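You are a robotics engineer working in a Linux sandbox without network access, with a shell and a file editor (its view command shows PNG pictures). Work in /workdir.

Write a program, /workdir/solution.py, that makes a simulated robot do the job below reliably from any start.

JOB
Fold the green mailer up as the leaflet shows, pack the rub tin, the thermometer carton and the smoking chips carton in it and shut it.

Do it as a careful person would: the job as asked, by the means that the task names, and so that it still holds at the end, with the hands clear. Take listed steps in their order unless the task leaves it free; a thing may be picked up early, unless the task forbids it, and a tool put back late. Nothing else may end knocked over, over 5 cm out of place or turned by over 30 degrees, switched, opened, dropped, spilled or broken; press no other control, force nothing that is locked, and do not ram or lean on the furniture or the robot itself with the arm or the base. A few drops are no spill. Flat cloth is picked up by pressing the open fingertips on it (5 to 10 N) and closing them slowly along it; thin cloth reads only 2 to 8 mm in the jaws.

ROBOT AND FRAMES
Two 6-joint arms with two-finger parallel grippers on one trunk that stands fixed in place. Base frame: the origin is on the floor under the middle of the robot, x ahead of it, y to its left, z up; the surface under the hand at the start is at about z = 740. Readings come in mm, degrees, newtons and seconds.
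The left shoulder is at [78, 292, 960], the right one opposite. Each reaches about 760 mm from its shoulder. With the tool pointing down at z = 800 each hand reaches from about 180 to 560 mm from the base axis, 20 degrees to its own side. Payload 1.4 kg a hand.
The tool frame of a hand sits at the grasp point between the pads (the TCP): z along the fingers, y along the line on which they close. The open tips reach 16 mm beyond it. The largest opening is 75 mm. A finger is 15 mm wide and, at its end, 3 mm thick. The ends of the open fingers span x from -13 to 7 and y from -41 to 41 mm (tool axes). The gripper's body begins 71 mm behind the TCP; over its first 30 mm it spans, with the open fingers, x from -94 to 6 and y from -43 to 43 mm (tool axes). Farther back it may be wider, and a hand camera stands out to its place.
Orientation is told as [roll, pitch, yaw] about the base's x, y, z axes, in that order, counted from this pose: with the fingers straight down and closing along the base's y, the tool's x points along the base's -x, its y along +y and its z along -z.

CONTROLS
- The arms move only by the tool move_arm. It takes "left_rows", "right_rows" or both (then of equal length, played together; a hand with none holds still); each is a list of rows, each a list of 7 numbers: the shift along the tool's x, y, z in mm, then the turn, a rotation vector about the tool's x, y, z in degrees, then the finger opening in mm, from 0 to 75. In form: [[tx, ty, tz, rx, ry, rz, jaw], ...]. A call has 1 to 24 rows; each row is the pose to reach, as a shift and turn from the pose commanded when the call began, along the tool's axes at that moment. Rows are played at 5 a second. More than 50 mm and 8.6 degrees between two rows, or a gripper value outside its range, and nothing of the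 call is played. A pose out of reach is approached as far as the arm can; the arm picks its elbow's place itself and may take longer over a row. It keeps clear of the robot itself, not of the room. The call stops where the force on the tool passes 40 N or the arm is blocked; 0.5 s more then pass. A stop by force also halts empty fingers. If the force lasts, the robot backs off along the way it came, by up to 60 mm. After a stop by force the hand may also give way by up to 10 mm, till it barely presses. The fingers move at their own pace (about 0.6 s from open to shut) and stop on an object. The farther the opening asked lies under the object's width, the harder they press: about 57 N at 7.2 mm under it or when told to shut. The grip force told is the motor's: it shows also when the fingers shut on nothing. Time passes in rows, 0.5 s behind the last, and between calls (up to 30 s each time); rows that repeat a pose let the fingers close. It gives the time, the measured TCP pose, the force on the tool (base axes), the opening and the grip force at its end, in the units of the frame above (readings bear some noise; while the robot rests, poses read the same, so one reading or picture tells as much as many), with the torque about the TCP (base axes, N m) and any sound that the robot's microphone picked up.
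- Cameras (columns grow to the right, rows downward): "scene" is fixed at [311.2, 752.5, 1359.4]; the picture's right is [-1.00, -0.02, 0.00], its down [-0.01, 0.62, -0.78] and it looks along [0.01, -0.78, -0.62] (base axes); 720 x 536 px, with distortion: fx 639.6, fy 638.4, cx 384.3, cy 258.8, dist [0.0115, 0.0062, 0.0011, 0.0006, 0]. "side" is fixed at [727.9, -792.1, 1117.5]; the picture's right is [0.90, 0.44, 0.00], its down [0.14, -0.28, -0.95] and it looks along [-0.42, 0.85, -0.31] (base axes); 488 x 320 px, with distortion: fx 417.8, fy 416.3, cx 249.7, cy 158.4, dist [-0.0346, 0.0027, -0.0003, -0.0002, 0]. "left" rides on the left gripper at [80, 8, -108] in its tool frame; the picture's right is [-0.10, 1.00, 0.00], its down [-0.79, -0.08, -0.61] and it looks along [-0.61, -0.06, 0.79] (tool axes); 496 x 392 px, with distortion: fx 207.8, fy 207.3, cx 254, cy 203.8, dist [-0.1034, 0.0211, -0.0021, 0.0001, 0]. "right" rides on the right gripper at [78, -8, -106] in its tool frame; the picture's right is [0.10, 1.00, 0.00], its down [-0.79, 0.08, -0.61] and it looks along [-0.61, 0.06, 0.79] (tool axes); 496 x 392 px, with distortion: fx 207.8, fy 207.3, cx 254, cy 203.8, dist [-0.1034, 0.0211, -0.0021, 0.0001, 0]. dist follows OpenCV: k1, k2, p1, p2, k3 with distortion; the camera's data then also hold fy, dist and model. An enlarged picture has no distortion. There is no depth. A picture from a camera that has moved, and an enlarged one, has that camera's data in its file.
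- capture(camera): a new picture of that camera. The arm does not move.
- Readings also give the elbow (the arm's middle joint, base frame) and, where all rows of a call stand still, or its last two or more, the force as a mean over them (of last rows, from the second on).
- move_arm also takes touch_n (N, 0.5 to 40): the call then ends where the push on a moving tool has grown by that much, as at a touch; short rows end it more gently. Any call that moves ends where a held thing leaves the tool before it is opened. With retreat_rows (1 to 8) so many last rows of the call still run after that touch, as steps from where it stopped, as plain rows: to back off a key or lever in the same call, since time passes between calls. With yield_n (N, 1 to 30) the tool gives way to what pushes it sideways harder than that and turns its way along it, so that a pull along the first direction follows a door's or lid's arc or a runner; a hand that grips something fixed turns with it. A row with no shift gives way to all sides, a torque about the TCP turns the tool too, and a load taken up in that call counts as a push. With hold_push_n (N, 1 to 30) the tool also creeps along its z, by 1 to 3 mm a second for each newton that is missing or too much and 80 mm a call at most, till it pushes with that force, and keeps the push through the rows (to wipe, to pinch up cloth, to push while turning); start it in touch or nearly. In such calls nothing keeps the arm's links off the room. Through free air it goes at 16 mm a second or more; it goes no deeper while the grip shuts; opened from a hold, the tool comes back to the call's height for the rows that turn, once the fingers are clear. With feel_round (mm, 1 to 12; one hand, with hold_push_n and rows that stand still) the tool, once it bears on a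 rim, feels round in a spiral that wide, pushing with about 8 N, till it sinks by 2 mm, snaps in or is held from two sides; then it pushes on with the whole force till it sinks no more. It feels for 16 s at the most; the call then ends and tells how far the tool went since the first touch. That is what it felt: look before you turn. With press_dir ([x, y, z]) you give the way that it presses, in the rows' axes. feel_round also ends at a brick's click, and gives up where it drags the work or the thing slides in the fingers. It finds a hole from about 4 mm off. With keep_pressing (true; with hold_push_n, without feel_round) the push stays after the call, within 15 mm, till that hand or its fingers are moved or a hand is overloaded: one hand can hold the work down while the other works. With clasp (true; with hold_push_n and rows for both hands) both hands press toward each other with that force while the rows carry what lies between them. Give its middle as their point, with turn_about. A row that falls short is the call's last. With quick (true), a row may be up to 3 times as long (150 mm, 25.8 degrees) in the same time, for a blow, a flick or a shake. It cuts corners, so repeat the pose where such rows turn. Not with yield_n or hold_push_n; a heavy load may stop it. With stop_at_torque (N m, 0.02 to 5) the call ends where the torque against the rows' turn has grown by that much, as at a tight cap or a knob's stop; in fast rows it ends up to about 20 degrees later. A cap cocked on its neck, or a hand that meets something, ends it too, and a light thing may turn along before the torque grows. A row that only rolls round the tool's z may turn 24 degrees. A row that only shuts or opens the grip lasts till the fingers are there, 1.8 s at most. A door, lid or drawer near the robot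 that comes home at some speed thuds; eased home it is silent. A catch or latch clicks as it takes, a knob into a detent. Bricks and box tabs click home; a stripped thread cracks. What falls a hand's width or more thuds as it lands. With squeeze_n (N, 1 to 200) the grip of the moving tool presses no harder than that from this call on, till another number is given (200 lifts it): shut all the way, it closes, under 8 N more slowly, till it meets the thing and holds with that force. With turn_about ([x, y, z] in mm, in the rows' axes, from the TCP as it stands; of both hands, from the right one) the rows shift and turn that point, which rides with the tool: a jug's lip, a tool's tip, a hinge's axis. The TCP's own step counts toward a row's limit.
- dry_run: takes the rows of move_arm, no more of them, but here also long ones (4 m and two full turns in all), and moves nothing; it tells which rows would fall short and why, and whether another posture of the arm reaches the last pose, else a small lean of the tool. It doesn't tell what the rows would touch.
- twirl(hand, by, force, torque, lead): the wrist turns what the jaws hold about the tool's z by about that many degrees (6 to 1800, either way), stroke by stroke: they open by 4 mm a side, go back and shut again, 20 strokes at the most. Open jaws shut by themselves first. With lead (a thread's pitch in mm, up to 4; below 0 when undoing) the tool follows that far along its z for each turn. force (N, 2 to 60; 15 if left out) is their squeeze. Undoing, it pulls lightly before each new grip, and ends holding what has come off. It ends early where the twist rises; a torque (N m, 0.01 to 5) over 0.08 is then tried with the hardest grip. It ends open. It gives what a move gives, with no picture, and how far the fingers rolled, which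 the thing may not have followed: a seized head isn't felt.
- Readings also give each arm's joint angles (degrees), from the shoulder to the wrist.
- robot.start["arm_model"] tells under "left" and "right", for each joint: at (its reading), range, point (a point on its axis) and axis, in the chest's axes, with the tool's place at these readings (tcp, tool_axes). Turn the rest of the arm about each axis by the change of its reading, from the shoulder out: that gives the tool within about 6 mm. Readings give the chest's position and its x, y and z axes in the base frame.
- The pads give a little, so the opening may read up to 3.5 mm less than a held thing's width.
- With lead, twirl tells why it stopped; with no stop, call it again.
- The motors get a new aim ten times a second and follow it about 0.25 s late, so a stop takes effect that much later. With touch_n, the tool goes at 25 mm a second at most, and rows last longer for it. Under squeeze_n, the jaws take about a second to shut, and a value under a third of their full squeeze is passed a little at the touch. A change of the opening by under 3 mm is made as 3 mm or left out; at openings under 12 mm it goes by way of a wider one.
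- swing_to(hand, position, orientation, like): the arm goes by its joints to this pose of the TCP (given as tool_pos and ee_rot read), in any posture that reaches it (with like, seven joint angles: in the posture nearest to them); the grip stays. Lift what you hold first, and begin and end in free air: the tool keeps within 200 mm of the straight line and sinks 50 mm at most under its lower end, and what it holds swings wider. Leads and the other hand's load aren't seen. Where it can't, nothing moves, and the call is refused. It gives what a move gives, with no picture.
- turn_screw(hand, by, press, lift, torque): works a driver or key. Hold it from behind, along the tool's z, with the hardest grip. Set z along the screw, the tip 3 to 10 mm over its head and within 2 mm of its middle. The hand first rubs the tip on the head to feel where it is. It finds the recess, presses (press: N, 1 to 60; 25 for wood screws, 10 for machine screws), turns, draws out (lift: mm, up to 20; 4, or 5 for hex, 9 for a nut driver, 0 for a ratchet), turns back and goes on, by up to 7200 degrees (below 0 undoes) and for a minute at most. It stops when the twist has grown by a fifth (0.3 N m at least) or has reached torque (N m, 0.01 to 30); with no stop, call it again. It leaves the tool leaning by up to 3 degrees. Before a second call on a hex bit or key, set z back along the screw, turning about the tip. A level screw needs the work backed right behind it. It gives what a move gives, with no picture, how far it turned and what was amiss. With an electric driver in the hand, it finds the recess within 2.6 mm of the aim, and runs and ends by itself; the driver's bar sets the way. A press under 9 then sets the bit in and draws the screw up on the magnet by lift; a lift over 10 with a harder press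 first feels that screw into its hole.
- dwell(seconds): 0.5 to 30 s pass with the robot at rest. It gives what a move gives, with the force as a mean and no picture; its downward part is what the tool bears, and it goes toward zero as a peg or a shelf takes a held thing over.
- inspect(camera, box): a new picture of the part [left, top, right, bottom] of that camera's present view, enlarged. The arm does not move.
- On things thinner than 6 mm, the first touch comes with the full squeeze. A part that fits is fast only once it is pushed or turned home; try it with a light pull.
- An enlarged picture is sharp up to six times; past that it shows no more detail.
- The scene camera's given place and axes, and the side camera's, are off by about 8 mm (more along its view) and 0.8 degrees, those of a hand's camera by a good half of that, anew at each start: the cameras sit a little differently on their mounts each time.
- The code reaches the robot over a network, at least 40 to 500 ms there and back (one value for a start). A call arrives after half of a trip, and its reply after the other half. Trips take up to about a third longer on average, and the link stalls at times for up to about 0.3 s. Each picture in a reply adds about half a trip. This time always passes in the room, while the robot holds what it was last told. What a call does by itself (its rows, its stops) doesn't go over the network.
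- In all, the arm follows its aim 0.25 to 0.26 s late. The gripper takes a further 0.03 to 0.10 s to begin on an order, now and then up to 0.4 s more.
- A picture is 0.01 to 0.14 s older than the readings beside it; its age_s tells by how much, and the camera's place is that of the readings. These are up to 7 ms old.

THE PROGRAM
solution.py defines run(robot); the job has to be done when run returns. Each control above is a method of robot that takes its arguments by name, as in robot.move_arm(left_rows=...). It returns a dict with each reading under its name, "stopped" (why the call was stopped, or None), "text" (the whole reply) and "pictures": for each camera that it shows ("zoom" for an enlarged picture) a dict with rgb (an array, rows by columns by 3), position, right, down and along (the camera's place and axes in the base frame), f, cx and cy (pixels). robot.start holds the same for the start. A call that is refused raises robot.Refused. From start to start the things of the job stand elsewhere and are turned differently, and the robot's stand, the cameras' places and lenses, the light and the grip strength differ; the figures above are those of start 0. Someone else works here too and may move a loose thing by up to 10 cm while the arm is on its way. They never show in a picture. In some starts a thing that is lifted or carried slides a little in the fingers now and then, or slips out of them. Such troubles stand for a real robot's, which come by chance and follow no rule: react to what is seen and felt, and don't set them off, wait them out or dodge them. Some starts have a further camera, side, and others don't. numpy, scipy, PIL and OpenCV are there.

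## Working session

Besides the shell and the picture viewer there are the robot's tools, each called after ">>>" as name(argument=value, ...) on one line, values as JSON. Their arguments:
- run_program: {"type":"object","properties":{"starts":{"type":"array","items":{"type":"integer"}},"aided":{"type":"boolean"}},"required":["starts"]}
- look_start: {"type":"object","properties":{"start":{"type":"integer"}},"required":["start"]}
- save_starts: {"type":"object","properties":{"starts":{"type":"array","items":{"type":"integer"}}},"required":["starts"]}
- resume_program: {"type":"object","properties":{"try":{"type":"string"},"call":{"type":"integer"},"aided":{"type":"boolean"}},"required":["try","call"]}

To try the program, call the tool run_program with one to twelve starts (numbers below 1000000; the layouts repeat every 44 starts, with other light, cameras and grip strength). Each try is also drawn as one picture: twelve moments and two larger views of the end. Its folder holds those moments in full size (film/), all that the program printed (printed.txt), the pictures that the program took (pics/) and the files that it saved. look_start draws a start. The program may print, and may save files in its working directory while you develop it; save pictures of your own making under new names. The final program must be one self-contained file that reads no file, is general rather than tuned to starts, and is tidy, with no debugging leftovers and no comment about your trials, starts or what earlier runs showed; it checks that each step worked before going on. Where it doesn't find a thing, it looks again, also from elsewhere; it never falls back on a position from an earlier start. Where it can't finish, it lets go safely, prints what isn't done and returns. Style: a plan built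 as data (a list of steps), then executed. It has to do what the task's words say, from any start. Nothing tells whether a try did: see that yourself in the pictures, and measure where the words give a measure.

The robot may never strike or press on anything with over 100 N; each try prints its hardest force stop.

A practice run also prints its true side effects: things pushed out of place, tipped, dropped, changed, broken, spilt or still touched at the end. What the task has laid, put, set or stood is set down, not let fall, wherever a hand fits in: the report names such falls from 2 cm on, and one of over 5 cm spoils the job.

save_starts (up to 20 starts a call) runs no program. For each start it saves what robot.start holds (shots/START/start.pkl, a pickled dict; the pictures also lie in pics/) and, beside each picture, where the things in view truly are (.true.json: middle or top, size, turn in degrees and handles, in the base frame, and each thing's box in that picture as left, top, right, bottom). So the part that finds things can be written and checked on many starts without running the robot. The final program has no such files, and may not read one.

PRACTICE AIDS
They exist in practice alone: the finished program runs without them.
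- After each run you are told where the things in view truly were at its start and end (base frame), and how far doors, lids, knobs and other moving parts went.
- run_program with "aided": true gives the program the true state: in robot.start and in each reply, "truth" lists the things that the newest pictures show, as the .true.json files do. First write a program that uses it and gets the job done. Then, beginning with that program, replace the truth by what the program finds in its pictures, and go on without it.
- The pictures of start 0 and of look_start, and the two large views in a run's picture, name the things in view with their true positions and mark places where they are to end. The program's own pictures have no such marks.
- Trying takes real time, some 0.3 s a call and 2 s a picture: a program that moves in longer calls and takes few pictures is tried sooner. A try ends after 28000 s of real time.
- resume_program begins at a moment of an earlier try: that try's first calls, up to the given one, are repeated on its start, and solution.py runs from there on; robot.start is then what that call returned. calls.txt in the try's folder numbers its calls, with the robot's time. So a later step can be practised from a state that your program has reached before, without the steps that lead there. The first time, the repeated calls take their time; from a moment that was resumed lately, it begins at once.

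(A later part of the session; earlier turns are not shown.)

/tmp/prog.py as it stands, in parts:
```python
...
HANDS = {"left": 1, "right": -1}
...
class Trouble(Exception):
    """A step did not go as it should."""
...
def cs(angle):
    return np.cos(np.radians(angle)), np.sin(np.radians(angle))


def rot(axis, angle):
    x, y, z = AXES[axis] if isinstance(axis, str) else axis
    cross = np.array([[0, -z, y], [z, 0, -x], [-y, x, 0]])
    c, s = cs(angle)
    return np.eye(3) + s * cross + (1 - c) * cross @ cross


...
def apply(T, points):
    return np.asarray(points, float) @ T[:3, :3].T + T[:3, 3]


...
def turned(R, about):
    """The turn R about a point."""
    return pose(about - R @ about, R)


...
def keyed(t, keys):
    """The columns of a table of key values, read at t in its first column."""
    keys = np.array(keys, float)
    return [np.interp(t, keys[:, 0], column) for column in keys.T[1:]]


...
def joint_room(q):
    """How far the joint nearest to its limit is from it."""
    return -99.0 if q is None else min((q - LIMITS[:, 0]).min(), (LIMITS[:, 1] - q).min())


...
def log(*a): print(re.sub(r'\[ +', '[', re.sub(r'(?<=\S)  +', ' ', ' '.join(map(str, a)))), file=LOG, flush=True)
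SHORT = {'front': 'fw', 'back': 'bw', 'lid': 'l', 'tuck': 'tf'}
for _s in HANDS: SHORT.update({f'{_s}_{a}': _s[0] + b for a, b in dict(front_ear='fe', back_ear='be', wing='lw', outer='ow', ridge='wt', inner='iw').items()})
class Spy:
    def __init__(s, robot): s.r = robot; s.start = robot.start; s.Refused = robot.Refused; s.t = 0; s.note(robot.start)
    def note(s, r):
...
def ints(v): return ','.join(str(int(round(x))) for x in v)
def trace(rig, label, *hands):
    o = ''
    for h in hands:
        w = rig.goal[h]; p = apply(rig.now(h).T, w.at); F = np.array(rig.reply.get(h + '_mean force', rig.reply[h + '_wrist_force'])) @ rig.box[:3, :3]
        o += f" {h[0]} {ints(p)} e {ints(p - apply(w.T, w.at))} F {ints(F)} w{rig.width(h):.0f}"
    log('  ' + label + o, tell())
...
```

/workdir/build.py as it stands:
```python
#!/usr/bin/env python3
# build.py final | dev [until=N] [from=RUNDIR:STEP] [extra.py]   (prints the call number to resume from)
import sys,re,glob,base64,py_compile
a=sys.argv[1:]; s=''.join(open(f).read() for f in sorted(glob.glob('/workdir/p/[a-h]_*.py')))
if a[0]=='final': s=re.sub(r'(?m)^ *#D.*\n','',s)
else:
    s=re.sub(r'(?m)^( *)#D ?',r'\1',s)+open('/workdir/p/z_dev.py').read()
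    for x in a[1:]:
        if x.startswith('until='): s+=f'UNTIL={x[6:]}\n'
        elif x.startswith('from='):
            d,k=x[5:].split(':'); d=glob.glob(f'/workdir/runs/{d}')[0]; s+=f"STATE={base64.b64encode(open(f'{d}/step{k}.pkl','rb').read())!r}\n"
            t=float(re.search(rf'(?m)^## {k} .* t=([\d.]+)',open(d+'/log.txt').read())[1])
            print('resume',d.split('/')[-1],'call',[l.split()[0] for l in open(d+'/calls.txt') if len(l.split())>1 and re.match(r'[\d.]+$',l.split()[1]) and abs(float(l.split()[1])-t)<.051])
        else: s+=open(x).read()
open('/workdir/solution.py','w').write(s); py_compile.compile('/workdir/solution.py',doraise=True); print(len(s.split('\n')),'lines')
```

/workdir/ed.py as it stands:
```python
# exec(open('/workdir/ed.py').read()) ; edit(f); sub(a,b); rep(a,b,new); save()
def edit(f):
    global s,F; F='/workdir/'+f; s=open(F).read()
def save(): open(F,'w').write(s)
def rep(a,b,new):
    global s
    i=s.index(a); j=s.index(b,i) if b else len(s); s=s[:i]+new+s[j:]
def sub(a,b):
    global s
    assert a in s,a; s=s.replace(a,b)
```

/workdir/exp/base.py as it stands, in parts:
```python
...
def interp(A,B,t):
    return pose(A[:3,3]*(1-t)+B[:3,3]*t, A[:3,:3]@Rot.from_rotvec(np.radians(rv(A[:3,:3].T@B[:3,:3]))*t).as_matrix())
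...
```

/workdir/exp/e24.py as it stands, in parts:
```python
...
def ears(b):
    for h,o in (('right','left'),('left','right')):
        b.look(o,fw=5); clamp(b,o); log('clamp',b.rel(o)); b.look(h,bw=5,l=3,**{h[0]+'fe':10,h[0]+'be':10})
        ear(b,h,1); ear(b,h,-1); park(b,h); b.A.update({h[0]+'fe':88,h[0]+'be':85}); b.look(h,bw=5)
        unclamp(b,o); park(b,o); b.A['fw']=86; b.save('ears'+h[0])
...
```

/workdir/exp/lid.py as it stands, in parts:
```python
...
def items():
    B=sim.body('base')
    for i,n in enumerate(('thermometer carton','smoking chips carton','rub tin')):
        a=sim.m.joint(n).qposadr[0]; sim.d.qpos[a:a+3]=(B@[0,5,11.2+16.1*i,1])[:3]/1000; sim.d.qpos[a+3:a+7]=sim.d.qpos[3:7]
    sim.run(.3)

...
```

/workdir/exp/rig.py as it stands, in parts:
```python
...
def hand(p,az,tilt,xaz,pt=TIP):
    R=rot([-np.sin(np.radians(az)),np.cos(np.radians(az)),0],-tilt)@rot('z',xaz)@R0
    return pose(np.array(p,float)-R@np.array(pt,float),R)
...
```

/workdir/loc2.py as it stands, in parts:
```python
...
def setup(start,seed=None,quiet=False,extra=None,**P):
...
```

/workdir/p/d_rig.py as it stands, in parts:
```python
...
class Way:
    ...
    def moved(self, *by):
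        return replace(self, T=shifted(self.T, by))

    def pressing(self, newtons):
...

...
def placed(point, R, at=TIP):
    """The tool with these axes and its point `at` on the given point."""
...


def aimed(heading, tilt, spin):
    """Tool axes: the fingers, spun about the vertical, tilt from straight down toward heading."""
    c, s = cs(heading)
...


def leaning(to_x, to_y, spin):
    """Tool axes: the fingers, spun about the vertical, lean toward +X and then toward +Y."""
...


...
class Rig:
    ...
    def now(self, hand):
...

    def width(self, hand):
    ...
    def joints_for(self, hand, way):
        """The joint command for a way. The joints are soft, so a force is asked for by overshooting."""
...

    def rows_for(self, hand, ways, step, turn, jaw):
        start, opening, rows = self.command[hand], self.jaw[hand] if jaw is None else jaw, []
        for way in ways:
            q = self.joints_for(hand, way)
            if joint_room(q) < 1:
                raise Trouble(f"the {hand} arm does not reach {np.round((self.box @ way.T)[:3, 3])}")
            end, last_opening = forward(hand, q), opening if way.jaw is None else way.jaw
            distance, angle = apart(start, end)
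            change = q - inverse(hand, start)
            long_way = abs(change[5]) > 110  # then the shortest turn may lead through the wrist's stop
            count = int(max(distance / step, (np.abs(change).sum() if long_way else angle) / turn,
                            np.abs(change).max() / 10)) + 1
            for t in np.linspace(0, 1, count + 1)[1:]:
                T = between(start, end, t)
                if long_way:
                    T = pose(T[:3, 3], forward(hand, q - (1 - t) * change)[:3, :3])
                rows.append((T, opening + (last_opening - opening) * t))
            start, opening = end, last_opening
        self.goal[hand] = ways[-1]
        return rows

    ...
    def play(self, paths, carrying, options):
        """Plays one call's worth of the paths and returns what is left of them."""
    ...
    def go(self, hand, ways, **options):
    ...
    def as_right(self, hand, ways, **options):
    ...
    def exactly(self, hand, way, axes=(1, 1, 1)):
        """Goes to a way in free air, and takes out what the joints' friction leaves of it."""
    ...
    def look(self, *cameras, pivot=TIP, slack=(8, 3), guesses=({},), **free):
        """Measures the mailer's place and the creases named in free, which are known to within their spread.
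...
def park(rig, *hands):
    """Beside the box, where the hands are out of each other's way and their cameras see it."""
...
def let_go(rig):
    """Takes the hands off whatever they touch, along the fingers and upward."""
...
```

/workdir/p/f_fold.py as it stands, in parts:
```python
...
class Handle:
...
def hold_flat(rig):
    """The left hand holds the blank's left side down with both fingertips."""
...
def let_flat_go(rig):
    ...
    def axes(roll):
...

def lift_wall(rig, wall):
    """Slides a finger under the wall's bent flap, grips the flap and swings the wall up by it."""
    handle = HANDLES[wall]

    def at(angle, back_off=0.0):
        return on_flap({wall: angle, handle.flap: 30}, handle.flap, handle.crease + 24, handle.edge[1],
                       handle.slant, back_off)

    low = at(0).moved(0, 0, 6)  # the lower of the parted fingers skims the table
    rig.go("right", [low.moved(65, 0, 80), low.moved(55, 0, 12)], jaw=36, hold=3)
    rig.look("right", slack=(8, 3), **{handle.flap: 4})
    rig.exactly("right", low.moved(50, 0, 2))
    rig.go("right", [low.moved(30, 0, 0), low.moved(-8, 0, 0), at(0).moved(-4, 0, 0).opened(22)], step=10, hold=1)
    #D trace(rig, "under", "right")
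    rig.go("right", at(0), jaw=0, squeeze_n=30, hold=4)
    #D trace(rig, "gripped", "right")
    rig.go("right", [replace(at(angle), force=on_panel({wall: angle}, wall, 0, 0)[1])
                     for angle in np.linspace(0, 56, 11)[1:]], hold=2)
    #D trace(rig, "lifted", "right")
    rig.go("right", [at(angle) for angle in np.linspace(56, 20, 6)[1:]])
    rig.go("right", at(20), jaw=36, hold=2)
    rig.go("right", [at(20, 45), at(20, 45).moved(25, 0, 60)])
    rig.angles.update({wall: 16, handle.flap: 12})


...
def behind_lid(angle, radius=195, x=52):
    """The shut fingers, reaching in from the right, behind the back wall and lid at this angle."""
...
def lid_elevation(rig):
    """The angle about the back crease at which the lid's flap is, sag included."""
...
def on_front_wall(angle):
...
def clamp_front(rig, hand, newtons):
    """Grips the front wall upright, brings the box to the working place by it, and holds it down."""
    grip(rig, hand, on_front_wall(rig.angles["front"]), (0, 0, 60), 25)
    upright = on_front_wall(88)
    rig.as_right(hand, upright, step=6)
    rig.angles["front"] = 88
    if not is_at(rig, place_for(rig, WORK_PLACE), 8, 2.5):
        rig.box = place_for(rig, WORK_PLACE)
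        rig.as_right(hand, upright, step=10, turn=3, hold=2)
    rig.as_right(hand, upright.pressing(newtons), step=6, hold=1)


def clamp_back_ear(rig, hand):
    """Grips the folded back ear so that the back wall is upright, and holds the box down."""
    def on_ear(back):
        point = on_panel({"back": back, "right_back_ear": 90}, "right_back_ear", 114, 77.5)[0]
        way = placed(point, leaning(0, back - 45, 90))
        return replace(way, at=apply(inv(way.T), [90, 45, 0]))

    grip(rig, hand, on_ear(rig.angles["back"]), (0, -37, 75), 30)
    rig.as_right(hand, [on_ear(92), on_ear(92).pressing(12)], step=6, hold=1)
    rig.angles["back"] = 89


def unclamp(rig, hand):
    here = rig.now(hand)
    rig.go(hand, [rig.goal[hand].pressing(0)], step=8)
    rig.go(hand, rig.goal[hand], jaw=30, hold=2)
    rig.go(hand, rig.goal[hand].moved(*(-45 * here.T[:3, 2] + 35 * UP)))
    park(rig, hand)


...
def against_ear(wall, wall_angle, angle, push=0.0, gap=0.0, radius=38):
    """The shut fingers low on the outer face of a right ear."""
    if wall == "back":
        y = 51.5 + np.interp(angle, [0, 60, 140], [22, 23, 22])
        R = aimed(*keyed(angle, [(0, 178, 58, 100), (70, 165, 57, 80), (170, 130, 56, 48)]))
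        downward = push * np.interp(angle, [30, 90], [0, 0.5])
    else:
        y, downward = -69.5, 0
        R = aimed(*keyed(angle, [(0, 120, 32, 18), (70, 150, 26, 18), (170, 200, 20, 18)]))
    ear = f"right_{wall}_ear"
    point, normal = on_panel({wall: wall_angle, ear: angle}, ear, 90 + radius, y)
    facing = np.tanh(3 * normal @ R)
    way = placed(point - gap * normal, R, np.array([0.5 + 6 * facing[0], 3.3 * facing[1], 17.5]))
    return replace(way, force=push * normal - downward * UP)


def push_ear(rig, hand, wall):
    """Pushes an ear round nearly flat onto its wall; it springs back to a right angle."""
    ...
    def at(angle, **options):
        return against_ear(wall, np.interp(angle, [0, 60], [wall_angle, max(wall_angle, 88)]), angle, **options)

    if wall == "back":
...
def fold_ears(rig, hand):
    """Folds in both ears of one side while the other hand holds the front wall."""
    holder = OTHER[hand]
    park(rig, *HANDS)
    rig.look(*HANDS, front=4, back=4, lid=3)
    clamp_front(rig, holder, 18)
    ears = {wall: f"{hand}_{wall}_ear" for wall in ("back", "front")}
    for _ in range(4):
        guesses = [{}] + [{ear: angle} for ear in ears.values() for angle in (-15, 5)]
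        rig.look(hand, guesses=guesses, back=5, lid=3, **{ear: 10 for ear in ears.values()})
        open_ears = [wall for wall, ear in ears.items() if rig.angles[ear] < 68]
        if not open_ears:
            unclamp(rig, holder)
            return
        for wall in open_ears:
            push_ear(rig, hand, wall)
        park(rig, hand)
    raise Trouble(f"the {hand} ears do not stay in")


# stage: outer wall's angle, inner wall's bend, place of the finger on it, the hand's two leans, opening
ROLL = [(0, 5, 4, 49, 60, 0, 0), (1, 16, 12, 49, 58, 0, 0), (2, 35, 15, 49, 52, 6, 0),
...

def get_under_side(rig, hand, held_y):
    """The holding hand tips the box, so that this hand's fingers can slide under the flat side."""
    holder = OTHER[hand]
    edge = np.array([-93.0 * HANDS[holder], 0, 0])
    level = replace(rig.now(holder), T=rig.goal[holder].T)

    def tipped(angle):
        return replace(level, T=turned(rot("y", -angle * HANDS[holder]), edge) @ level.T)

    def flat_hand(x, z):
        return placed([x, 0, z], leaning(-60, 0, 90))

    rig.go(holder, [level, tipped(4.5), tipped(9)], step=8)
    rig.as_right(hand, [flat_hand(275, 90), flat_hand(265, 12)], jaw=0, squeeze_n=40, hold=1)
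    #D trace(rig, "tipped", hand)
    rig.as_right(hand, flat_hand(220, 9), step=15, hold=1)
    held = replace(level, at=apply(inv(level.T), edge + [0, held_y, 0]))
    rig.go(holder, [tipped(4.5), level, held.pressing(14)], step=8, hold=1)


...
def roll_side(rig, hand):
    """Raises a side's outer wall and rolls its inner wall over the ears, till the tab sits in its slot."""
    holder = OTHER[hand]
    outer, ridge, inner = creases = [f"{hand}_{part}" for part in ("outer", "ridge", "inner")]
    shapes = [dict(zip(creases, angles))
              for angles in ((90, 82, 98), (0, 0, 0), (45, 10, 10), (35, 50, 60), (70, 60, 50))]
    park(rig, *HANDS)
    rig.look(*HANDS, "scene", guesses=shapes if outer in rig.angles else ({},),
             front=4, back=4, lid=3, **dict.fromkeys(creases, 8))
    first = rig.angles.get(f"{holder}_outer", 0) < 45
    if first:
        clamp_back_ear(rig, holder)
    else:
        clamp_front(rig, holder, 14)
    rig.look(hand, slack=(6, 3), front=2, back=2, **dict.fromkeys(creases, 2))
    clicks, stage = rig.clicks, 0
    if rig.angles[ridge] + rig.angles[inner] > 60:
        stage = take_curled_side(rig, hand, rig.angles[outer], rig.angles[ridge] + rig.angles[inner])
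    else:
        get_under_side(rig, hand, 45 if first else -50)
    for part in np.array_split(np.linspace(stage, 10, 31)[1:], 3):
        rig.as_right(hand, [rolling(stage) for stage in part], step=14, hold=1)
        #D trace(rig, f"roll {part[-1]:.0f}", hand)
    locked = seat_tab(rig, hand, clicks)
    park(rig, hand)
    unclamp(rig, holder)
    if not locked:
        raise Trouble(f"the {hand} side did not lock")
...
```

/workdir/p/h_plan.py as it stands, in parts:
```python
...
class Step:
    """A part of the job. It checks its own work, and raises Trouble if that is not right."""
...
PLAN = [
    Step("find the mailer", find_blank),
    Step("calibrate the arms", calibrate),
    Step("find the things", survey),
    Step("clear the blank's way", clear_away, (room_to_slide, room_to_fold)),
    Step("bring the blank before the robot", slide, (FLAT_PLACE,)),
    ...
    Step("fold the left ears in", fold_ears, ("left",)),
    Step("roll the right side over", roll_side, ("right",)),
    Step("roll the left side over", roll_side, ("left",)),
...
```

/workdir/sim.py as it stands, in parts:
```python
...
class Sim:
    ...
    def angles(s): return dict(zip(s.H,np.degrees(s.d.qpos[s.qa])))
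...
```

>>> resume_program(try="058_start5", call=69, aided=true)

```text
start 5: the program ran to its end; ended at 354 s after 114 calls; force stops 0; side effects: gift mailer left inner is still touched; picture: runs/059_start5/film.png
truly, at the start (base frame, mm): green mailer middle [408.0, -20.0, 741.0], turned -106.0 degrees; rub tin middle [326.0, 375.0, 748.0], turned 74.0 degrees; green mailer inside top [412.0, -21.0, 743.0], turned -106.0 degrees; thermometer carton middle [567.0, -343.0, 748.0], turned -48.0 degrees; smoking chips carton middle [638.0, 296.0, 748.0], turned 67.0 degrees; green mailer left front ear middle [358.0, 113.0, 741.0], turned to -0.0 degrees (shut 90.0, open 0.0); green mailer left inner wall middle [466.0, 178.0, 741.0], turned to -0.0 degrees (shut 90.0, open 0.0); green mailer left wall top middle [455.0, 141.0, 741.0], turned to -0.0 degrees (shut 90.0, open 0.0); green mailer left outer wall middle [444.0, 104.0, 741.0], turned to -0.0 degrees (shut 90.0, open 0.0); green mailer right front ear middle [294.0, -104.0, 741.0], turned to -0.0 degrees (shut 90.0, open 0.0); green mailer front wall middle [325.0, 5.0, 741.0], turned to 0.0 degrees (shut 90.0, open 0.0); green mailer right outer wall middle [372.0, -143.0, 741.0], turned to -0.0 degrees (shut 90.0, open 0.0); green mailer right wall top middle [361.0, -181.0, 741.0], turned to -0.0 degrees (shut 90.0, open 0.0); green mailer right inner wall middle [350.0, -217.0, 741.0], turned to -0.0 degrees (shut 90.0, open 0.0); green mailer left back ear middle [522.0, 64.0, 741.0], turned to 0.0 degrees (shut 90.0, open 0.0); green mailer right back ear middle [458.0, -152.0, 741.0], turned to 0.0 degrees (shut 90.0, open 0.0)
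truly, at the end (base frame, mm): green mailer middle [375.0, -1.0, 742.0], turned -92.0 degrees; rub tin middle [326.0, 375.0, 748.0], turned 74.0 degrees; green mailer inside top [379.0, -1.0, 743.0], turned -92.0 degrees; thermometer carton middle [395.0, -398.0, 748.0], turned 0.0 degrees; smoking chips carton middle [638.0, 296.0, 748.0], turned 67.0 degrees; green mailer left inner wall middle [381.0, 205.0, 741.0], turned to 0.2 degrees (shut 90.0, open 0.0); green mailer left wall top middle [380.0, 167.0, 741.0], turned to -0.2 degrees (shut 90.0, open 0.0); green mailer left outer wall middle [379.0, 128.0, 742.0], turned to -0.0 degrees (shut 90.0, open 0.0); green mailer left front ear middle [293.0, 114.0, 742.0], turned to -0.0 degrees (shut 90.0, open 0.0); green mailer left back ear middle [464.0, 109.0, 742.0], turned to 0.0 degrees (shut 90.0, open 0.0); green mailer right wall top middle [370.0, -169.0, 742.0], turned to -0.0 degrees (shut 90.0, open 0.0); green mailer right inner wall middle [369.0, -207.0, 742.0], turned to -0.0 degrees (shut 90.0, open 0.0); green mailer right outer wall middle [371.0, -130.0, 742.0], turned to 0.0 degrees (shut 90.0, open 0.0); green mailer right front ear middle [286.0, -111.0, 742.0], turned to 0.0 degrees (shut 90.0, open 0.0); green mailer left lid wing middle [550.0, 102.0, 742.0], turned to 0.0 degrees (shut 90.0, open 0.0); green mailer right back ear middle [457.0, -116.0, 742.0], turned to 0.1 degrees (shut 90.0, open 0.0)
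truly, parts that move: green mailer left front ear turns from 90 (shut) to 0 (open) degrees: -0 at the start, -0 to -0 on the way, -0 at the end; green mailer left inner wall turns from 90 (shut) to 0 (open) degrees: -0 at the start, -0 to 0.2 on the way, 0.2 at the end; green mailer left wall top turns from 90 (shut) to 0 (open) degrees: -0 at the start, -0.2 to -0 on the way, -0.2 at the end; green mailer left outer wall turns from 90 (shut) to 0 (open) degrees: -0 at the start, -0.1 to -0 on the way, -0 at the end; green mailer right front ear turns from 90 (shut) to 0 (open) degrees: -0 at the start, -0 to -0 on the way, 0 at the end; green mailer front wall turns from 90 (shut) to 0 (open) degrees: 0 at the start, 0 to 0 on the way, 0 at the end; green mailer right outer wall turns from 90 (shut) to 0 (open) degrees: -0 at the start, -0 to -0 on the way, 0 at the end; green mailer right wall top turns from 90 (shut) to 0 (open) degrees: -0 at the start, -0 to -0 on the way, -0 at the end
```

```bash
cd /workdir && grep -v "^  look" runs/059_start5/log.txt | cut -c1-200; grep "^  look" runs/059_start5/log.txt | cut -c1-40 | tr '\n' ';'
```

```text
## 6 x t=81.5 {x=375 yaw=-92 the=395,-398,748,0,0 smo=638,296,748,67,0 rub=326,375,748,74,0}
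{} 148,182,-1 s-3.9 150,178,-4 s-1.3 c:72.6/0.0 150,179,-3 s-1.3 12:58.8/0.2
{'margin': 5} 150,181,0 s-3.7 153,179,-3 s-1.3 c:72.4/0.2 152,179,-2 s-1.4 12:58.6/0.2
{'margin': 5, 'mid': 0.3} 151,182,-1 s-3.9 152,177,-4 s-1.6 c:59.9/0.1 154,178,-4 s-1.8 12:59.7/10.1
{'margin': 5, 'pre': -6} 150,183,-2 s-6.7 153,178,-5 s-2.3 c:51.0/-0.0 160,178,-5 s-2.6 12:50.8/0.0
{'margin': 5, 'spin': 9} 151,182,-1 s-5.9 154,177,-5 s-1.6 c:50.0/0.0 159,176,-5 s-2.1 12:48.8/0.0
{'margin': 5, 'spin': 0} 152,180,-1 s-2.0 152,177,-2 s-1.1 c:72.6/0.1 152,176,-3 s-1.1 12:51.3/0.6
{'margin': 5, 'lean': 24} 148,180,0 s-3.7 151,178,-3 s-1.3 c:67.0/0.5 151,178,-2 s-1.4 12:66.7/10.1
{'margin': 5, 'sq': 10} 151,182,-1 s-3.8 153,179,-3 s-1.3 c:64.6/0.2 153,177,-5 s-1.4 12:62.2/10.5
{} 148,181,-1 s-3.7 150,179,-3 s-1.3 c:72.7/0.4 149,179,-3 s-1.4 12:69.6/9.3
## 7 slide the blank on t=353.6 {}
END 353.6 {x=375 yaw=-92}
  look lr 886/72 e 3,-3,0 d 0,1,3 0,-1,2;  look r 176/8 e 6,-1,0 d 0,0,-2 {};  look r 173/6 e 5,0,0 d 0,0,-1 {};  look r 173/7 e 6,0,0 d 0,0,-2 {};  look r 177/8 e 6,0,-1 d 0,0,-2 {};  look r 173/9 e 5,0,0 d 0,0,-2 {};  look r 176/5 e 5,0,0 d 0,0,-1 {};  look r 174/6 e 5,-1,-1 d 0,0,-2 {};  look r 174/8 e 6,0,-1 d 0,0,-2 {};  look r 174/5 e 6,0,-1 d 0,0,-2 {};
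```

```bash
cd /workdir && cat > x3.py <<'E'
def pinch3(rig, hand='right', edge=(144.2,182), name='lw', lean=30, spin=4, sq=6, top=12, N=24, mid=.1, side=4.5, keep=2, pre=-5, down=2):
    outer, inner = np.array([6.5, -37.5, 16]), np.array([6.5, 39, 16])
    def R(t): return rot('y', -t) @ leaning(0, lean, 90) @ rot('z', spin)
    def over(height): return placed([*edge, height], R(pre), outer).moved(3,0,0)
    def slope(way): return np.degrees(np.arcsin(way.T[2, :3] @ (outer - inner) / 76.5))
    o = []; key = hand[0] + name
    def note(l): o.append(f"{l}:{rig.width(hand):.1f}/{TRUTH[key]:.1f}")
    def pos(): return ints(apply(rig.now(hand).T, outer))+f' s{slope(rig.now(hand)):.1f}'
    rig.go(hand, [over(70), over(14)], jaw=75, hold=3)
    rig.look(hand, pivot=outer, slack=(10, 3))
    rig.exactly(hand, over(8), axes=(1, 1, 0))
    rig.go(hand, over(0).pressing(down), step=4, hold=1); o.append(pos())
    rig.go(hand, replace(over(0).moved(-3,0,0),force=np.array([-side,0,-down])), step=4, hold=2); o.append(pos())
    foot = apply(rig.now(hand).T, inner)[:2]
    def rolled(t, n=N, mid=0, k=0): return replace(placed([*foot,5], R(t), inner), force=np.array([-k,0,-n]), at=inner + (outer - inner) * mid)
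    rig.go(hand, [rolled(-3, n, .5, keep) for n in (4, 12)], step=4, hold=1); o.append(pos())
    level = slope(rig.now(hand)) - slope(rolled(0,0))
    rig.go(hand, rolled(level, N, mid), step=10, hold=2)
    rig.go(hand, rig.goal[hand], jaw=50, squeeze_n=sq, hold=3); note('c'); o.append(pos())
    rig.go(hand, [rolled(level + t) for t in (3,7,top)], hold=1, turn=8.4); note(top)
    rig.go(hand, rolled(level + top, 6), jaw=75, hold=1)
    rig.go(hand, rolled(level + top - 4, 0).moved(10,0,25), step=15, hold=3)
    park(rig, hand)
    return ' '.join(o)
VARS=[{},{},dict(side=7),dict(side=7,down=3.5),dict(spin=0),dict(spin=8,pre=-3),dict(lean=24),dict(sq=9),dict(mid=.05),dict(sq=4.5)]
def pinch_x(rig):
    park(rig, *HANDS); rig.look(*HANDS, back=6, lid=2); hold_flat(rig)
    for v in VARS:
        try: log(v, pinch3(rig, **v))
        except Trouble as e: log(v,e); let_go(rig)
    let_flat_go(rig)
PLAN[6] = Step('x', pinch_x, (), 1)
E
./build.py dev until=6 from=058_start5:6 x3.py
```

```text
resume 058_start5 call ['69']
2204 lines
```

>>> resume_program(try="058_start5", call=69, aided=true)

```text
start 5: the program ran to its end; ended at 445 s after 141 calls; force stops 0; side effects: none; picture: runs/060_start5/film.png
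truly, at the start (base frame, mm): green mailer middle [408.0, -20.0, 741.0], turned -106.0 degrees; rub tin middle [326.0, 375.0, 748.0], turned 74.0 degrees; green mailer inside top [412.0, -21.0, 743.0], turned -106.0 degrees; thermometer carton middle [567.0, -343.0, 748.0], turned -48.0 degrees; smoking chips carton middle [638.0, 296.0, 748.0], turned 67.0 degrees; green mailer left front ear middle [358.0, 113.0, 741.0], turned to -0.0 degrees (shut 90.0, open 0.0); green mailer left inner wall middle [466.0, 178.0, 741.0], turned to -0.0 degrees (shut 90.0, open 0.0); green mailer left wall top middle [455.0, 141.0, 741.0], turned to -0.0 degrees (shut 90.0, open 0.0); green mailer left outer wall middle [444.0, 104.0, 741.0], turned to -0.0 degrees (shut 90.0, open 0.0); green mailer right front ear middle [294.0, -104.0, 741.0], turned to -0.0 degrees (shut 90.0, open 0.0); green mailer front wall middle [325.0, 5.0, 741.0], turned to 0.0 degrees (shut 90.0, open 0.0); green mailer right outer wall middle [372.0, -143.0, 741.0], turned to -0.0 degrees (shut 90.0, open 0.0); green mailer right wall top middle [361.0, -181.0, 741.0], turned to -0.0 degrees (shut 90.0, open 0.0); green mailer right inner wall middle [350.0, -217.0, 741.0], turned to -0.0 degrees (shut 90.0, open 0.0); green mailer left back ear middle [522.0, 64.0, 741.0], turned to 0.0 degrees (shut 90.0, open 0.0); green mailer right back ear middle [458.0, -152.0, 741.0], turned to 0.0 degrees (shut 90.0, open 0.0)
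truly, at the end (base frame, mm): green mailer middle [377.0, -1.0, 742.0], turned -91.0 degrees; rub tin middle [326.0, 375.0, 748.0], turned 74.0 degrees; green mailer inside top [381.0, -1.0, 743.0], turned -91.0 degrees; thermometer carton middle [395.0, -398.0, 748.0], turned 0.0 degrees; smoking chips carton middle [638.0, 296.0, 748.0], turned 67.0 degrees; green mailer left wall top middle [381.0, 167.0, 742.0], turned to -0.2 degrees (shut 90.0, open 0.0); green mailer left inner wall middle [381.0, 205.0, 742.0], turned to 0.2 degrees (shut 90.0, open 0.0); green mailer right wall top middle [373.0, -168.0, 742.0], turned to -0.0 degrees (shut 90.0, open 0.0); green mailer right inner wall middle [372.0, -206.0, 742.0], turned to -0.0 degrees (shut 90.0, open 0.0); green mailer left outer wall middle [380.0, 128.0, 742.0], turned to 0.0 degrees (shut 90.0, open 0.0); green mailer right outer wall middle [373.0, -130.0, 742.0], turned to 0.0 degrees (shut 90.0, open 0.0); green mailer left front ear middle [294.0, 114.0, 742.0], turned to -0.0 degrees (shut 90.0, open 0.0); green mailer right front ear middle [288.0, -111.0, 742.0], turned to 0.0 degrees (shut 90.0, open 0.0); green mailer left back ear middle [465.0, 110.0, 742.0], turned to 0.0 degrees (shut 90.0, open 0.0); green mailer right back ear middle [459.0, -115.0, 742.0], turned to 0.1 degrees (shut 90.0, open 0.0); green mailer front wall middle [290.0, 1.0, 742.0], turned to -0.0 degrees (shut 90.0, open 0.0)
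truly, parts that move: green mailer left front ear turns from 90 (shut) to 0 (open) degrees: -0 at the start, -0 to -0 on the way, -0 at the end; green mailer left inner wall turns from 90 (shut) to 0 (open) degrees: -0 at the start, -0 to 0.3 on the way, 0.2 at the end; green mailer left wall top turns from 90 (shut) to 0 (open) degrees: -0 at the start, -0.2 to -0 on the way, -0.2 at the end; green mailer left outer wall turns from 90 (shut) to 0 (open) degrees: -0 at the start, -0.1 to -0 on the way, 0 at the end; green mailer right front ear turns from 90 (shut) to 0 (open) degrees: -0 at the start, -0 to -0 on the way, 0 at the end; green mailer front wall turns from 90 (shut) to 0 (open) degrees: 0 at the start, 0 to 0 on the way, -0 at the end; green mailer right outer wall turns from 90 (shut) to 0 (open) degrees: -0 at the start, -0 to -0 on the way, 0 at the end; green mailer right wall top turns from 90 (shut) to 0 (open) degrees: -0 at the start, -0 to -0 on the way, -0 at the end
```

```bash
cd /workdir && grep -v "^  look" runs/060_start5/log.txt | cut -c1-200
```

```text
## 6 x t=81.5 {x=375 yaw=-92 the=395,-398,748,0,0 smo=638,296,748,67,0 rub=326,375,748,74,0}
{} 148,179,2 s-6.9 140,178,2 s-7.6 142,176,0 s-3.6 c:68.9/0.1 150,171,-6 s-1.0 12:68.5/11.7
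{} 148,179,2 s-6.8 141,179,3 s-7.5 143,177,0 s-3.6 c:71.7/0.1 149,172,-5 s-1.0 12:67.9/12.5
{'side': 7} 150,179,2 s-6.8 138,178,2 s-7.9 141,177,0 s-3.3 c:60.6/1.2 152,170,-6 s-0.1 12:60.2/12.6
{'side': 7, 'down': 3.5} 148,177,2 s-6.8 139,177,3 s-7.6 142,175,0 s-3.3 c:60.3/0.9 153,168,-5 s-0.3 12:60.2/12.9
{'spin': 0} 148,179,2 s-4.8 140,178,1 s-5.5 142,177,-1 s-2.3 c:60.2/1.6 152,170,-6 s0.1 12:60.1/13.5
{'spin': 8, 'pre': -3} 148,179,2 s-6.9 140,177,2 s-7.5 142,175,-1 s-5.2 c:71.1/0.0 149,171,-6 s-1.0 12:70.8/10.1
{'lean': 24} 146,178,2 s-6.6 140,177,3 s-7.3 141,175,0 s-3.3 c:60.8/0.6 152,170,-4 s-0.8 12:60.6/12.2
{'sq': 9} 148,178,2 s-6.8 141,178,2 s-7.4 142,176,-1 s-3.6 c:73.3/0.2 149,172,-5 s-0.9 12:72.8/12.3
{'mid': 0.05} 148,178,2 s-6.8 140,178,3 s-7.4 142,176,0 s-3.6 c:60.3/0.9 154,168,-8 s-0.3 12:60.2/12.4
{'sq': 4.5} 147,177,2 s-6.9 141,177,3 s-7.7 142,176,0 s-3.7 c:60.6/0.6 153,168,-7 s-0.8 12:60.3/12.1
## 7 slide the blank on t=444.5 {x=377}
END 444.5 {x=377 yaw=-91}
```

```bash
cd /workdir && cat > tmp13.py <<'E'
exec(open('ed.py').read())
edit('p/d_rig.py')
sub('''    def rows_for(self, hand, ways, step, turn, jaw):''','''    def nearest_joints(self, hand, way):
        """The joint command for a way, with the tool tilted a little about its point where the arm needs that."""
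        point = apply(way.T, way.at)
        for angle in range(0, 17, 2):
            tilts = [rot((*cs(heading), 0), angle) for heading in range(0, 360 if angle else 1, 45)]
            q = max((self.joints_for(hand, replace(way, T=turned(R, point) @ way.T)) for R in tilts), key=joint_room)
            if joint_room(q) >= 1:
                #D if angle: log("  tilted", hand, angle, ints(point))
                return q
        raise Trouble(f"the {hand} arm does not reach {np.round(apply(self.box, point))}")

    def rows_for(self, hand, ways, step, turn, jaw):''')
sub('''            q = self.joints_for(hand, way)
            if joint_room(q) < 1:
                raise Trouble(f"the {hand} arm does not reach {np.round((self.box @ way.T)[:3, 3])}")
''','''            q = self.nearest_joints(hand, way)
''')
save()
edit('p/f_fold.py')
rep('    def over(height):\n        return placed([*handle.edge','def lift_wall','''    def over(height):
        return placed([*handle.edge, height], axes(-5), outer).moved(3, 0, 0)

    def rolled(roll, newtons, outer_share=0.0, inward=0.0):
        return replace(placed([*foot, 5], axes(roll), inner), force=np.array([-inward, 0, -newtons]),
                       at=inner + outer_share * (outer - inner))

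    def slope(way):
        return np.degrees(np.arcsin(way.T[2, :3] @ (outer - inner) / 76.5))

    rig.go("right", [over(70), over(14)], jaw=75, hold=3)
    rig.look("right", pivot=outer, slack=(10, 3))
    rig.exactly("right", over(8), axes=(1, 1, 0))
    rig.go("right", over(0).pressing(2), step=4, hold=1)
    rig.go("right", replace(over(0).moved(-3, 0, 0), force=np.array([-4.5, 0, -2])), step=4, hold=2)
    foot = apply(rig.now("right").T, inner)[:2]
    rig.go("right", [rolled(-3, newtons, 0.5, 2) for newtons in (4, 12)], step=4, hold=1)
    level = slope(rig.now("right")) - slope(rolled(0, 0))
    rig.go("right", rolled(level, 25, 0.11), step=10, hold=2)
    rig.go("right", rig.goal["right"], jaw=handle.edge[0] - handle.crease - 12, squeeze_n=6, hold=3)
    rig.go("right", [rolled(level + roll, 24) for roll in np.linspace(3, handle.roll, 6)], hold=1)
    #D trace(rig, "pinched", "right")
    rig.go("right", rolled(level + handle.roll, 6), jaw=75, hold=1)
    rig.go("right", rolled(level + handle.roll - 4, 0).moved(10, 0, 25), step=15)


''')
rep('def clamp_back_ear','def unclamp','')
sub('''    upright = on_front_wall(88)
    rig.as_right(hand, upright, step=6)
    rig.angles["front"] = 88''','''    upright = on_front_wall(90)
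    rig.as_right(hand, upright, step=6)
    rig.angles["front"] = 90''')
sub('''        y = 51.5 + np.interp(angle, [0, 60, 140], [22, 23, 22])
        R = aimed(*keyed(angle, [(0, 178, 58, 100), (70, 165, 57, 80), (170, 130, 56, 48)]))
        downward = push * np.interp(angle, [30, 90], [0, 0.5])''','''        y, downward = 78, push * np.interp(angle, [30, 90], [0, 0.3])
        R = aimed(*keyed(angle, [(0, 178, 58, 100), (70, 165, 57, 80), (170, 130, 56, 48)]))''')
sub('''        return against_ear(wall, np.interp(angle, [0, 60], [wall_angle, max(wall_angle, 88)]), angle, **options)
''','''        pushed_back = np.interp(angle, [60, 120, 170], [0, 9, 13]) * (wall == "back")
        return against_ear(wall, np.interp(angle, [0, 60], [wall_angle, 88]) - pushed_back, angle, **options)
''')
rep('    for _ in range(4):\n        guesses = [{}] + [{ear','# stage: outer','''    guesses = [{ear: angle for ear in ears.values()} for angle in (-10, -35)] + [{}]
    for _ in range(4):
        rig.look(hand, guesses=guesses, back=5, lid=3, **{ear: 10 for ear in ears.values()})
        open_ears = [wall for wall, ear in ears.items() if rig.angles[ear] < 68]
        if not open_ears:
            unclamp(rig, holder)
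            return
        guesses = [{}] + [{ears[wall]: rig.angles[ears[wall]]} for wall in open_ears]
        for wall in open_ears:
            push_ear(rig, hand, wall)
        park(rig, hand)
    raise Trouble(f"the {hand} ears do not stay in")


def straighten_back(rig):
    """Folding its ears leaves the back wall leaning out. A finger behind the lid brings it upright again."""
    park(rig, *HANDS)
    for top in (106, 114, 122, None):
        rig.look(*HANDS, "scene", guesses=({}, {"back": 76}), front=3, back=6, lid=3)
        if rig.angles["back"] > 86:
            return
        if top is None:
            raise Trouble("the back wall does not stay upright")
        clamp_front(rig, "left", 16)
        start = lid_elevation(rig) - 10
        rig.go("right", [behind_lid(start, x=170), behind_lid(start, x=55)], jaw=0, squeeze_n=20)
        rig.go("right", [behind_lid(angle) for angle in np.linspace(start, top, 7)], step=20, hold=5)
        #D trace(rig, "nudged", "right")
        rig.go("right", [behind_lid(95), behind_lid(80), behind_lid(80, x=175)], step=25)
        park(rig, "right")
        unclamp(rig, "left")
        rig.angles["back"] = 90


''')
sub('def get_under_side(rig, hand, held_y):','def get_under_side(rig, hand):')
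sub('edge + [0, held_y, 0]','edge + [0, -50, 0]')
sub('leaning(-60, 0, 90))\n\n    rig.go(holder, [level','rot("z", -10) @ leaning(-60, 0, 90))\n\n    rig.go(holder, [level')
sub('''    first = rig.angles.get(f"{holder}_outer", 0) < 45
    if first:
        clamp_back_ear(rig, holder)
    else:
        clamp_front(rig, holder, 14)
''','''    if rig.angles["back"] < 85:
        straighten_back(rig)
    clamp_front(rig, holder, 14)
''')
sub('get_under_side(rig, hand, 45 if first else -50)','get_under_side(rig, hand)')
save()
edit('p/h_plan.py')
sub('''    Step("roll the right side over"''','''    Step("straighten the back wall", straighten_back),
    Step("roll the right side over"''')
save()
E
python3 tmp13.py; cat > tmp15.py <<'E'
# run local sim over steps, record ways, then scan joint room under box perturbations
from loc2 import *
sim,G,rig=setup(sys.argv[1],**{a.split('=')[0]:eval(a.split('=',1)[1]) for a in sys.argv[4:]}); rec=[]; R=G['Rig']; orig=R.nearest_joints
import inspect as I
def hook(s,hand,way):
    f=[x.function for x in I.stack()[1:12] if x.function not in('rows_for','move','go','as_right','both','<dictcomp>','<listcomp>','exactly')][0]; rec.append((f,hand,way,s.box.copy())); return orig(s,hand,way)
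R.nearest_joints=hook
play(sim,G,rig,int(sys.argv[2]),int(sys.argv[3])); bad={}
for f,hand,way,box in rec:
    if f in('drag','lift','let_go','raise_hands'): continue
    worst=99
    for dx in(-14,14):
        for dy in(-14,14):
            for da in(-5,5):
                rig.box=G['on_table'](box[0,3]+dx,box[1,3]+dy,G['yaw_of'](box)+da); worst=min(worst,G['joint_room'](rig.joints_for(hand,way)))
    if worst<2: bad.setdefault((f,hand),[]).append(G['ints'](G['apply'](way.T,way.at))+f':{worst:.0f}')
for k,v in bad.items(): print('MARGINAL',k,len(v),v[:4])
E
time python3 tmp15.py "x=372,y=0,yaw=-90,free=800" 6 16 2>&1 | grep -v "drag\|swung\|under\|gripped"
```

```text
## 6 start the back wall t=1 {x=372 yaw=-90}
  pinched r 68,174,-9 e 3,-9,-14 F 2,-1,24 w70 {rlw=35} <Rtip-|table:12>
  lifted r 103,115,117 e 0,1,0 F 0,3,-1 w3 {x=368 bw=48 l=8 liw=2}
## 7 slide the blank on t=87 {tilt=0 bw=52 l=-0 lwt=-0 liw=0}
## 8 stand the back wall up t=110 {}
  bear 155 a=159 f=10.0 r 39,-30,32 e 3,-8,-10 F -3,4,4 w-0 {tilt=0 bw=158 l=3 rbe=-11 lbe=-11}
## 9 slide the blank to the working place t=155 {bw=84 l=1 rbe=-1 lbe=-1} <Rplate|l:.5 Rroot+|rlw:2>
## 10 start the front wall t=169 {}
  pinched r 61,-83,-2 e 2,-5,-7 F 1,1,23 w69 {rfe=40} <Rtip-|table:16>
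  lifted r 110,-55,34 e -1,4,1 F -1,-2,0 w3 {x=432 fw=54}
## 11 stand the front wall up t=229 {x=429 fw=19 rfe=17}
  bear 155 a=157 f=11.5 r -6,2,23 e 4,0,-8 F -1,-3,6 w-0 {x=432 fw=157 bw=77 rfe=-10 lfe=-10}
  bear 161 a=164 f=11.5 r -3,-5,15 e 4,-4,-9 F -1,-3,7 w0 {y=-2 fw=165 l=-1 rfe=-16 lfe=-17}
## 12 fold the right ears in t=285 {x=429 fw=91 rfe=7 lfe=-3}
  ear r 55,55,33 e 2,5,4 F 1,-3,3 w0 {x=432 y=10 bw=56 rbe=149}
  ear r 45,-36,25 e -8,7,5 F -1,3,0 w-0 {y=18 fw=89 bw=75 rfe=154 rbe=82}
## 13 fold the left ears in t=334 {x=435 y=24 yaw=-88 rfe=85}
  ear l -59,59,31 e -6,10,2 F -1,0,1 w0 {x=432 y=-29 yaw=-90 bw=69}
  ear l -59,-51,20 e -6,-8,0 F -4,2,2 w-0 {x=430 y=-43 yaw=-92 bw=72 rbe=80 lfe=-16}
  ear l -79,68,28 e -26,19,-1 F -6,-2,3 w-0 {x=438 y=-29 yaw=-98 bw=63 lfe=-3 lbe=153} <Lplate|llw:3>
  ear l -97,-45,20 e -44,-3,0 F -15,0,10 w-0 {x=435 y=-33 yaw=-95 fw=91 bw=78 lfe=70 lbe=84}
  ear l -60,-45,21 e -7,-2,2 F -4,1,2 w-0 {y=-35 yaw=-93 bw=75 lfe=161}
## 14 straighten the back wall t=442 {y=-40 fw=87 lfe=89}
  nudged r 51,12,193 e -1,8,3 F -1,3,0 w-0 {x=430 y=7 yaw=-90 tilt=3 fw=93 bw=93 l=12 tf=3}
  nudged r 51,-3,189 e -1,20,7 F -2,5,0 w-0 {x=433 y=11 l=18 tf=1} <Lwrist|tf:2>
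  nudged r 53,-11,189 e 1,36,19 F 0,7,3 w-0 {x=429 y=6 yaw=-92} <Lwrist|tf:5>
  TROUBLE the back wall does not stay upright {x=433 y=3 yaw=-90 tilt=0 fw=89 bw=84 l=4} <Lwrist|tf:4>
MARGINAL ('lift_wall', 'right') 9 ['168,182,100:-99', '158,182,31:-99', '153,182,22:-99', '152,182,21:-99']
MARGINAL ('push_ear', 'right') 1 ['170,78,33:-99']
MARGINAL ('push_ear', 'left') 3 ['-170,78,32:-99', '-170,79,32:-99', '-128,78,22:-99']
MARGINAL ('straighten_back', 'right') 2 ['170,150,171:-99', '170,130,181:-99']
real	1m16.762s
user	1m16.703s
sys	0m0.088s
```

```bash
cd /workdir && ls p runs | tail -50 && wc -l p/*.py && cat p/h_plan.py
```

```text
030_start16
031_start16
032_start16
033_start16
034_start16
035_start16
036_start16
037_start26
037_start28
037_start60
038_start60
039_start60
040_start104
040_start26
040_start28
041_start16
042_start16
043_start16
044_start16
045_start16
046_start0
046_start10
046_start12
046_start2
046_start20
046_start22
046_start24
046_start35
047_start0
047_start16
047_start2
047_start23
048_start0
048_start16
048_start2
048_start23
050_start0
051_start23
052_start23
053_start23
054_start23
055_start23
056_start23
057_start23
058_start0
058_start12
058_start23
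058_start5
059_start5
060_start5
   164 p/a_geom.py
   106 p/b_model.py
   329 p/c_vision.py
   323 p/d_rig.py
    95 p/e_setup.py
   576 p/f_fold.py
   190 p/g_lid.py
   280 p/g_things.py
    62 p/h_plan.py
    64 p/z_dev.py
  2189 total
# ---------------------------------------------------------------- the plan

@dataclass
class Step:
    """A part of the job. It checks its own work, and raises Trouble if that is not right."""
    name: str
    action: Callable
    arguments: tuple = ()
    tries: int = 3


PLAN = [
    Step("find the mailer", find_blank),
    Step("calibrate the arms", calibrate),
    Step("find the things", survey),
    Step("clear the blank's way", clear_away, (room_to_slide, room_to_fold)),
    Step("bring the blank before the robot", slide, (FLAT_PLACE,)),
    Step("clear the room for folding", clear_away, (room_to_fold,)),
    Step("start the back wall", start_back_wall),
    Step("slide the blank on", slide, (BACK_PLACE,)),
    Step("stand the back wall up", set_wall, ("back", overbend_back, 86)),
    Step("slide the blank to the working place", slide, (WORK_PLACE,)),
    Step("start the front wall", start_front_wall),
    Step("stand the front wall up", set_wall, ("front", overbend_front, 89.5)),
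    Step("fold the right ears in", fold_ears, ("right",)),
    Step("fold the left ears in", fold_ears, ("left",)),
    Step("straighten the back wall", straighten_back),
    Step("roll the right side over", roll_side, ("right",)),
    Step("roll the left side over", roll_side, ("left",)),
    *(Step(f"pack the {name}", pack, (name,), tries=4) for name in THINGS),
    Step("bend the lid's flap", bend_tuck),
    Step("start the lid's wings", start_wings),
    Step("fold the lid's wings", finish_wings),
    Step("shut the lid", shut_lid),
    Step("take the hands away", stand_back),
]


def carry_out(rig, step):
    """Tries a step until it has worked; returns the last trouble if it never did."""
    trouble = None
    for _ in range(step.tries):
        try:
            #D begin(rig, step)
            step.action(rig, *step.arguments)
            return None
        except (Trouble, rig.robot.Refused) as error:
            trouble = error
            #D log("  TROUBLE", str(error)[:200], tell(rig))
            let_go(rig)
    return trouble


def run(robot):
    rig = Rig(robot)
    for number, step in enumerate(PLAN):
        trouble = carry_out(rig, step)
        if trouble is not None:
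            print(f"Could not {step.name}: {trouble}.")
            print("Not done: " + "; ".join(left.name for left in PLAN[number:]) + ".")
            return
    print("The mailer is folded, packed and shut.")
```

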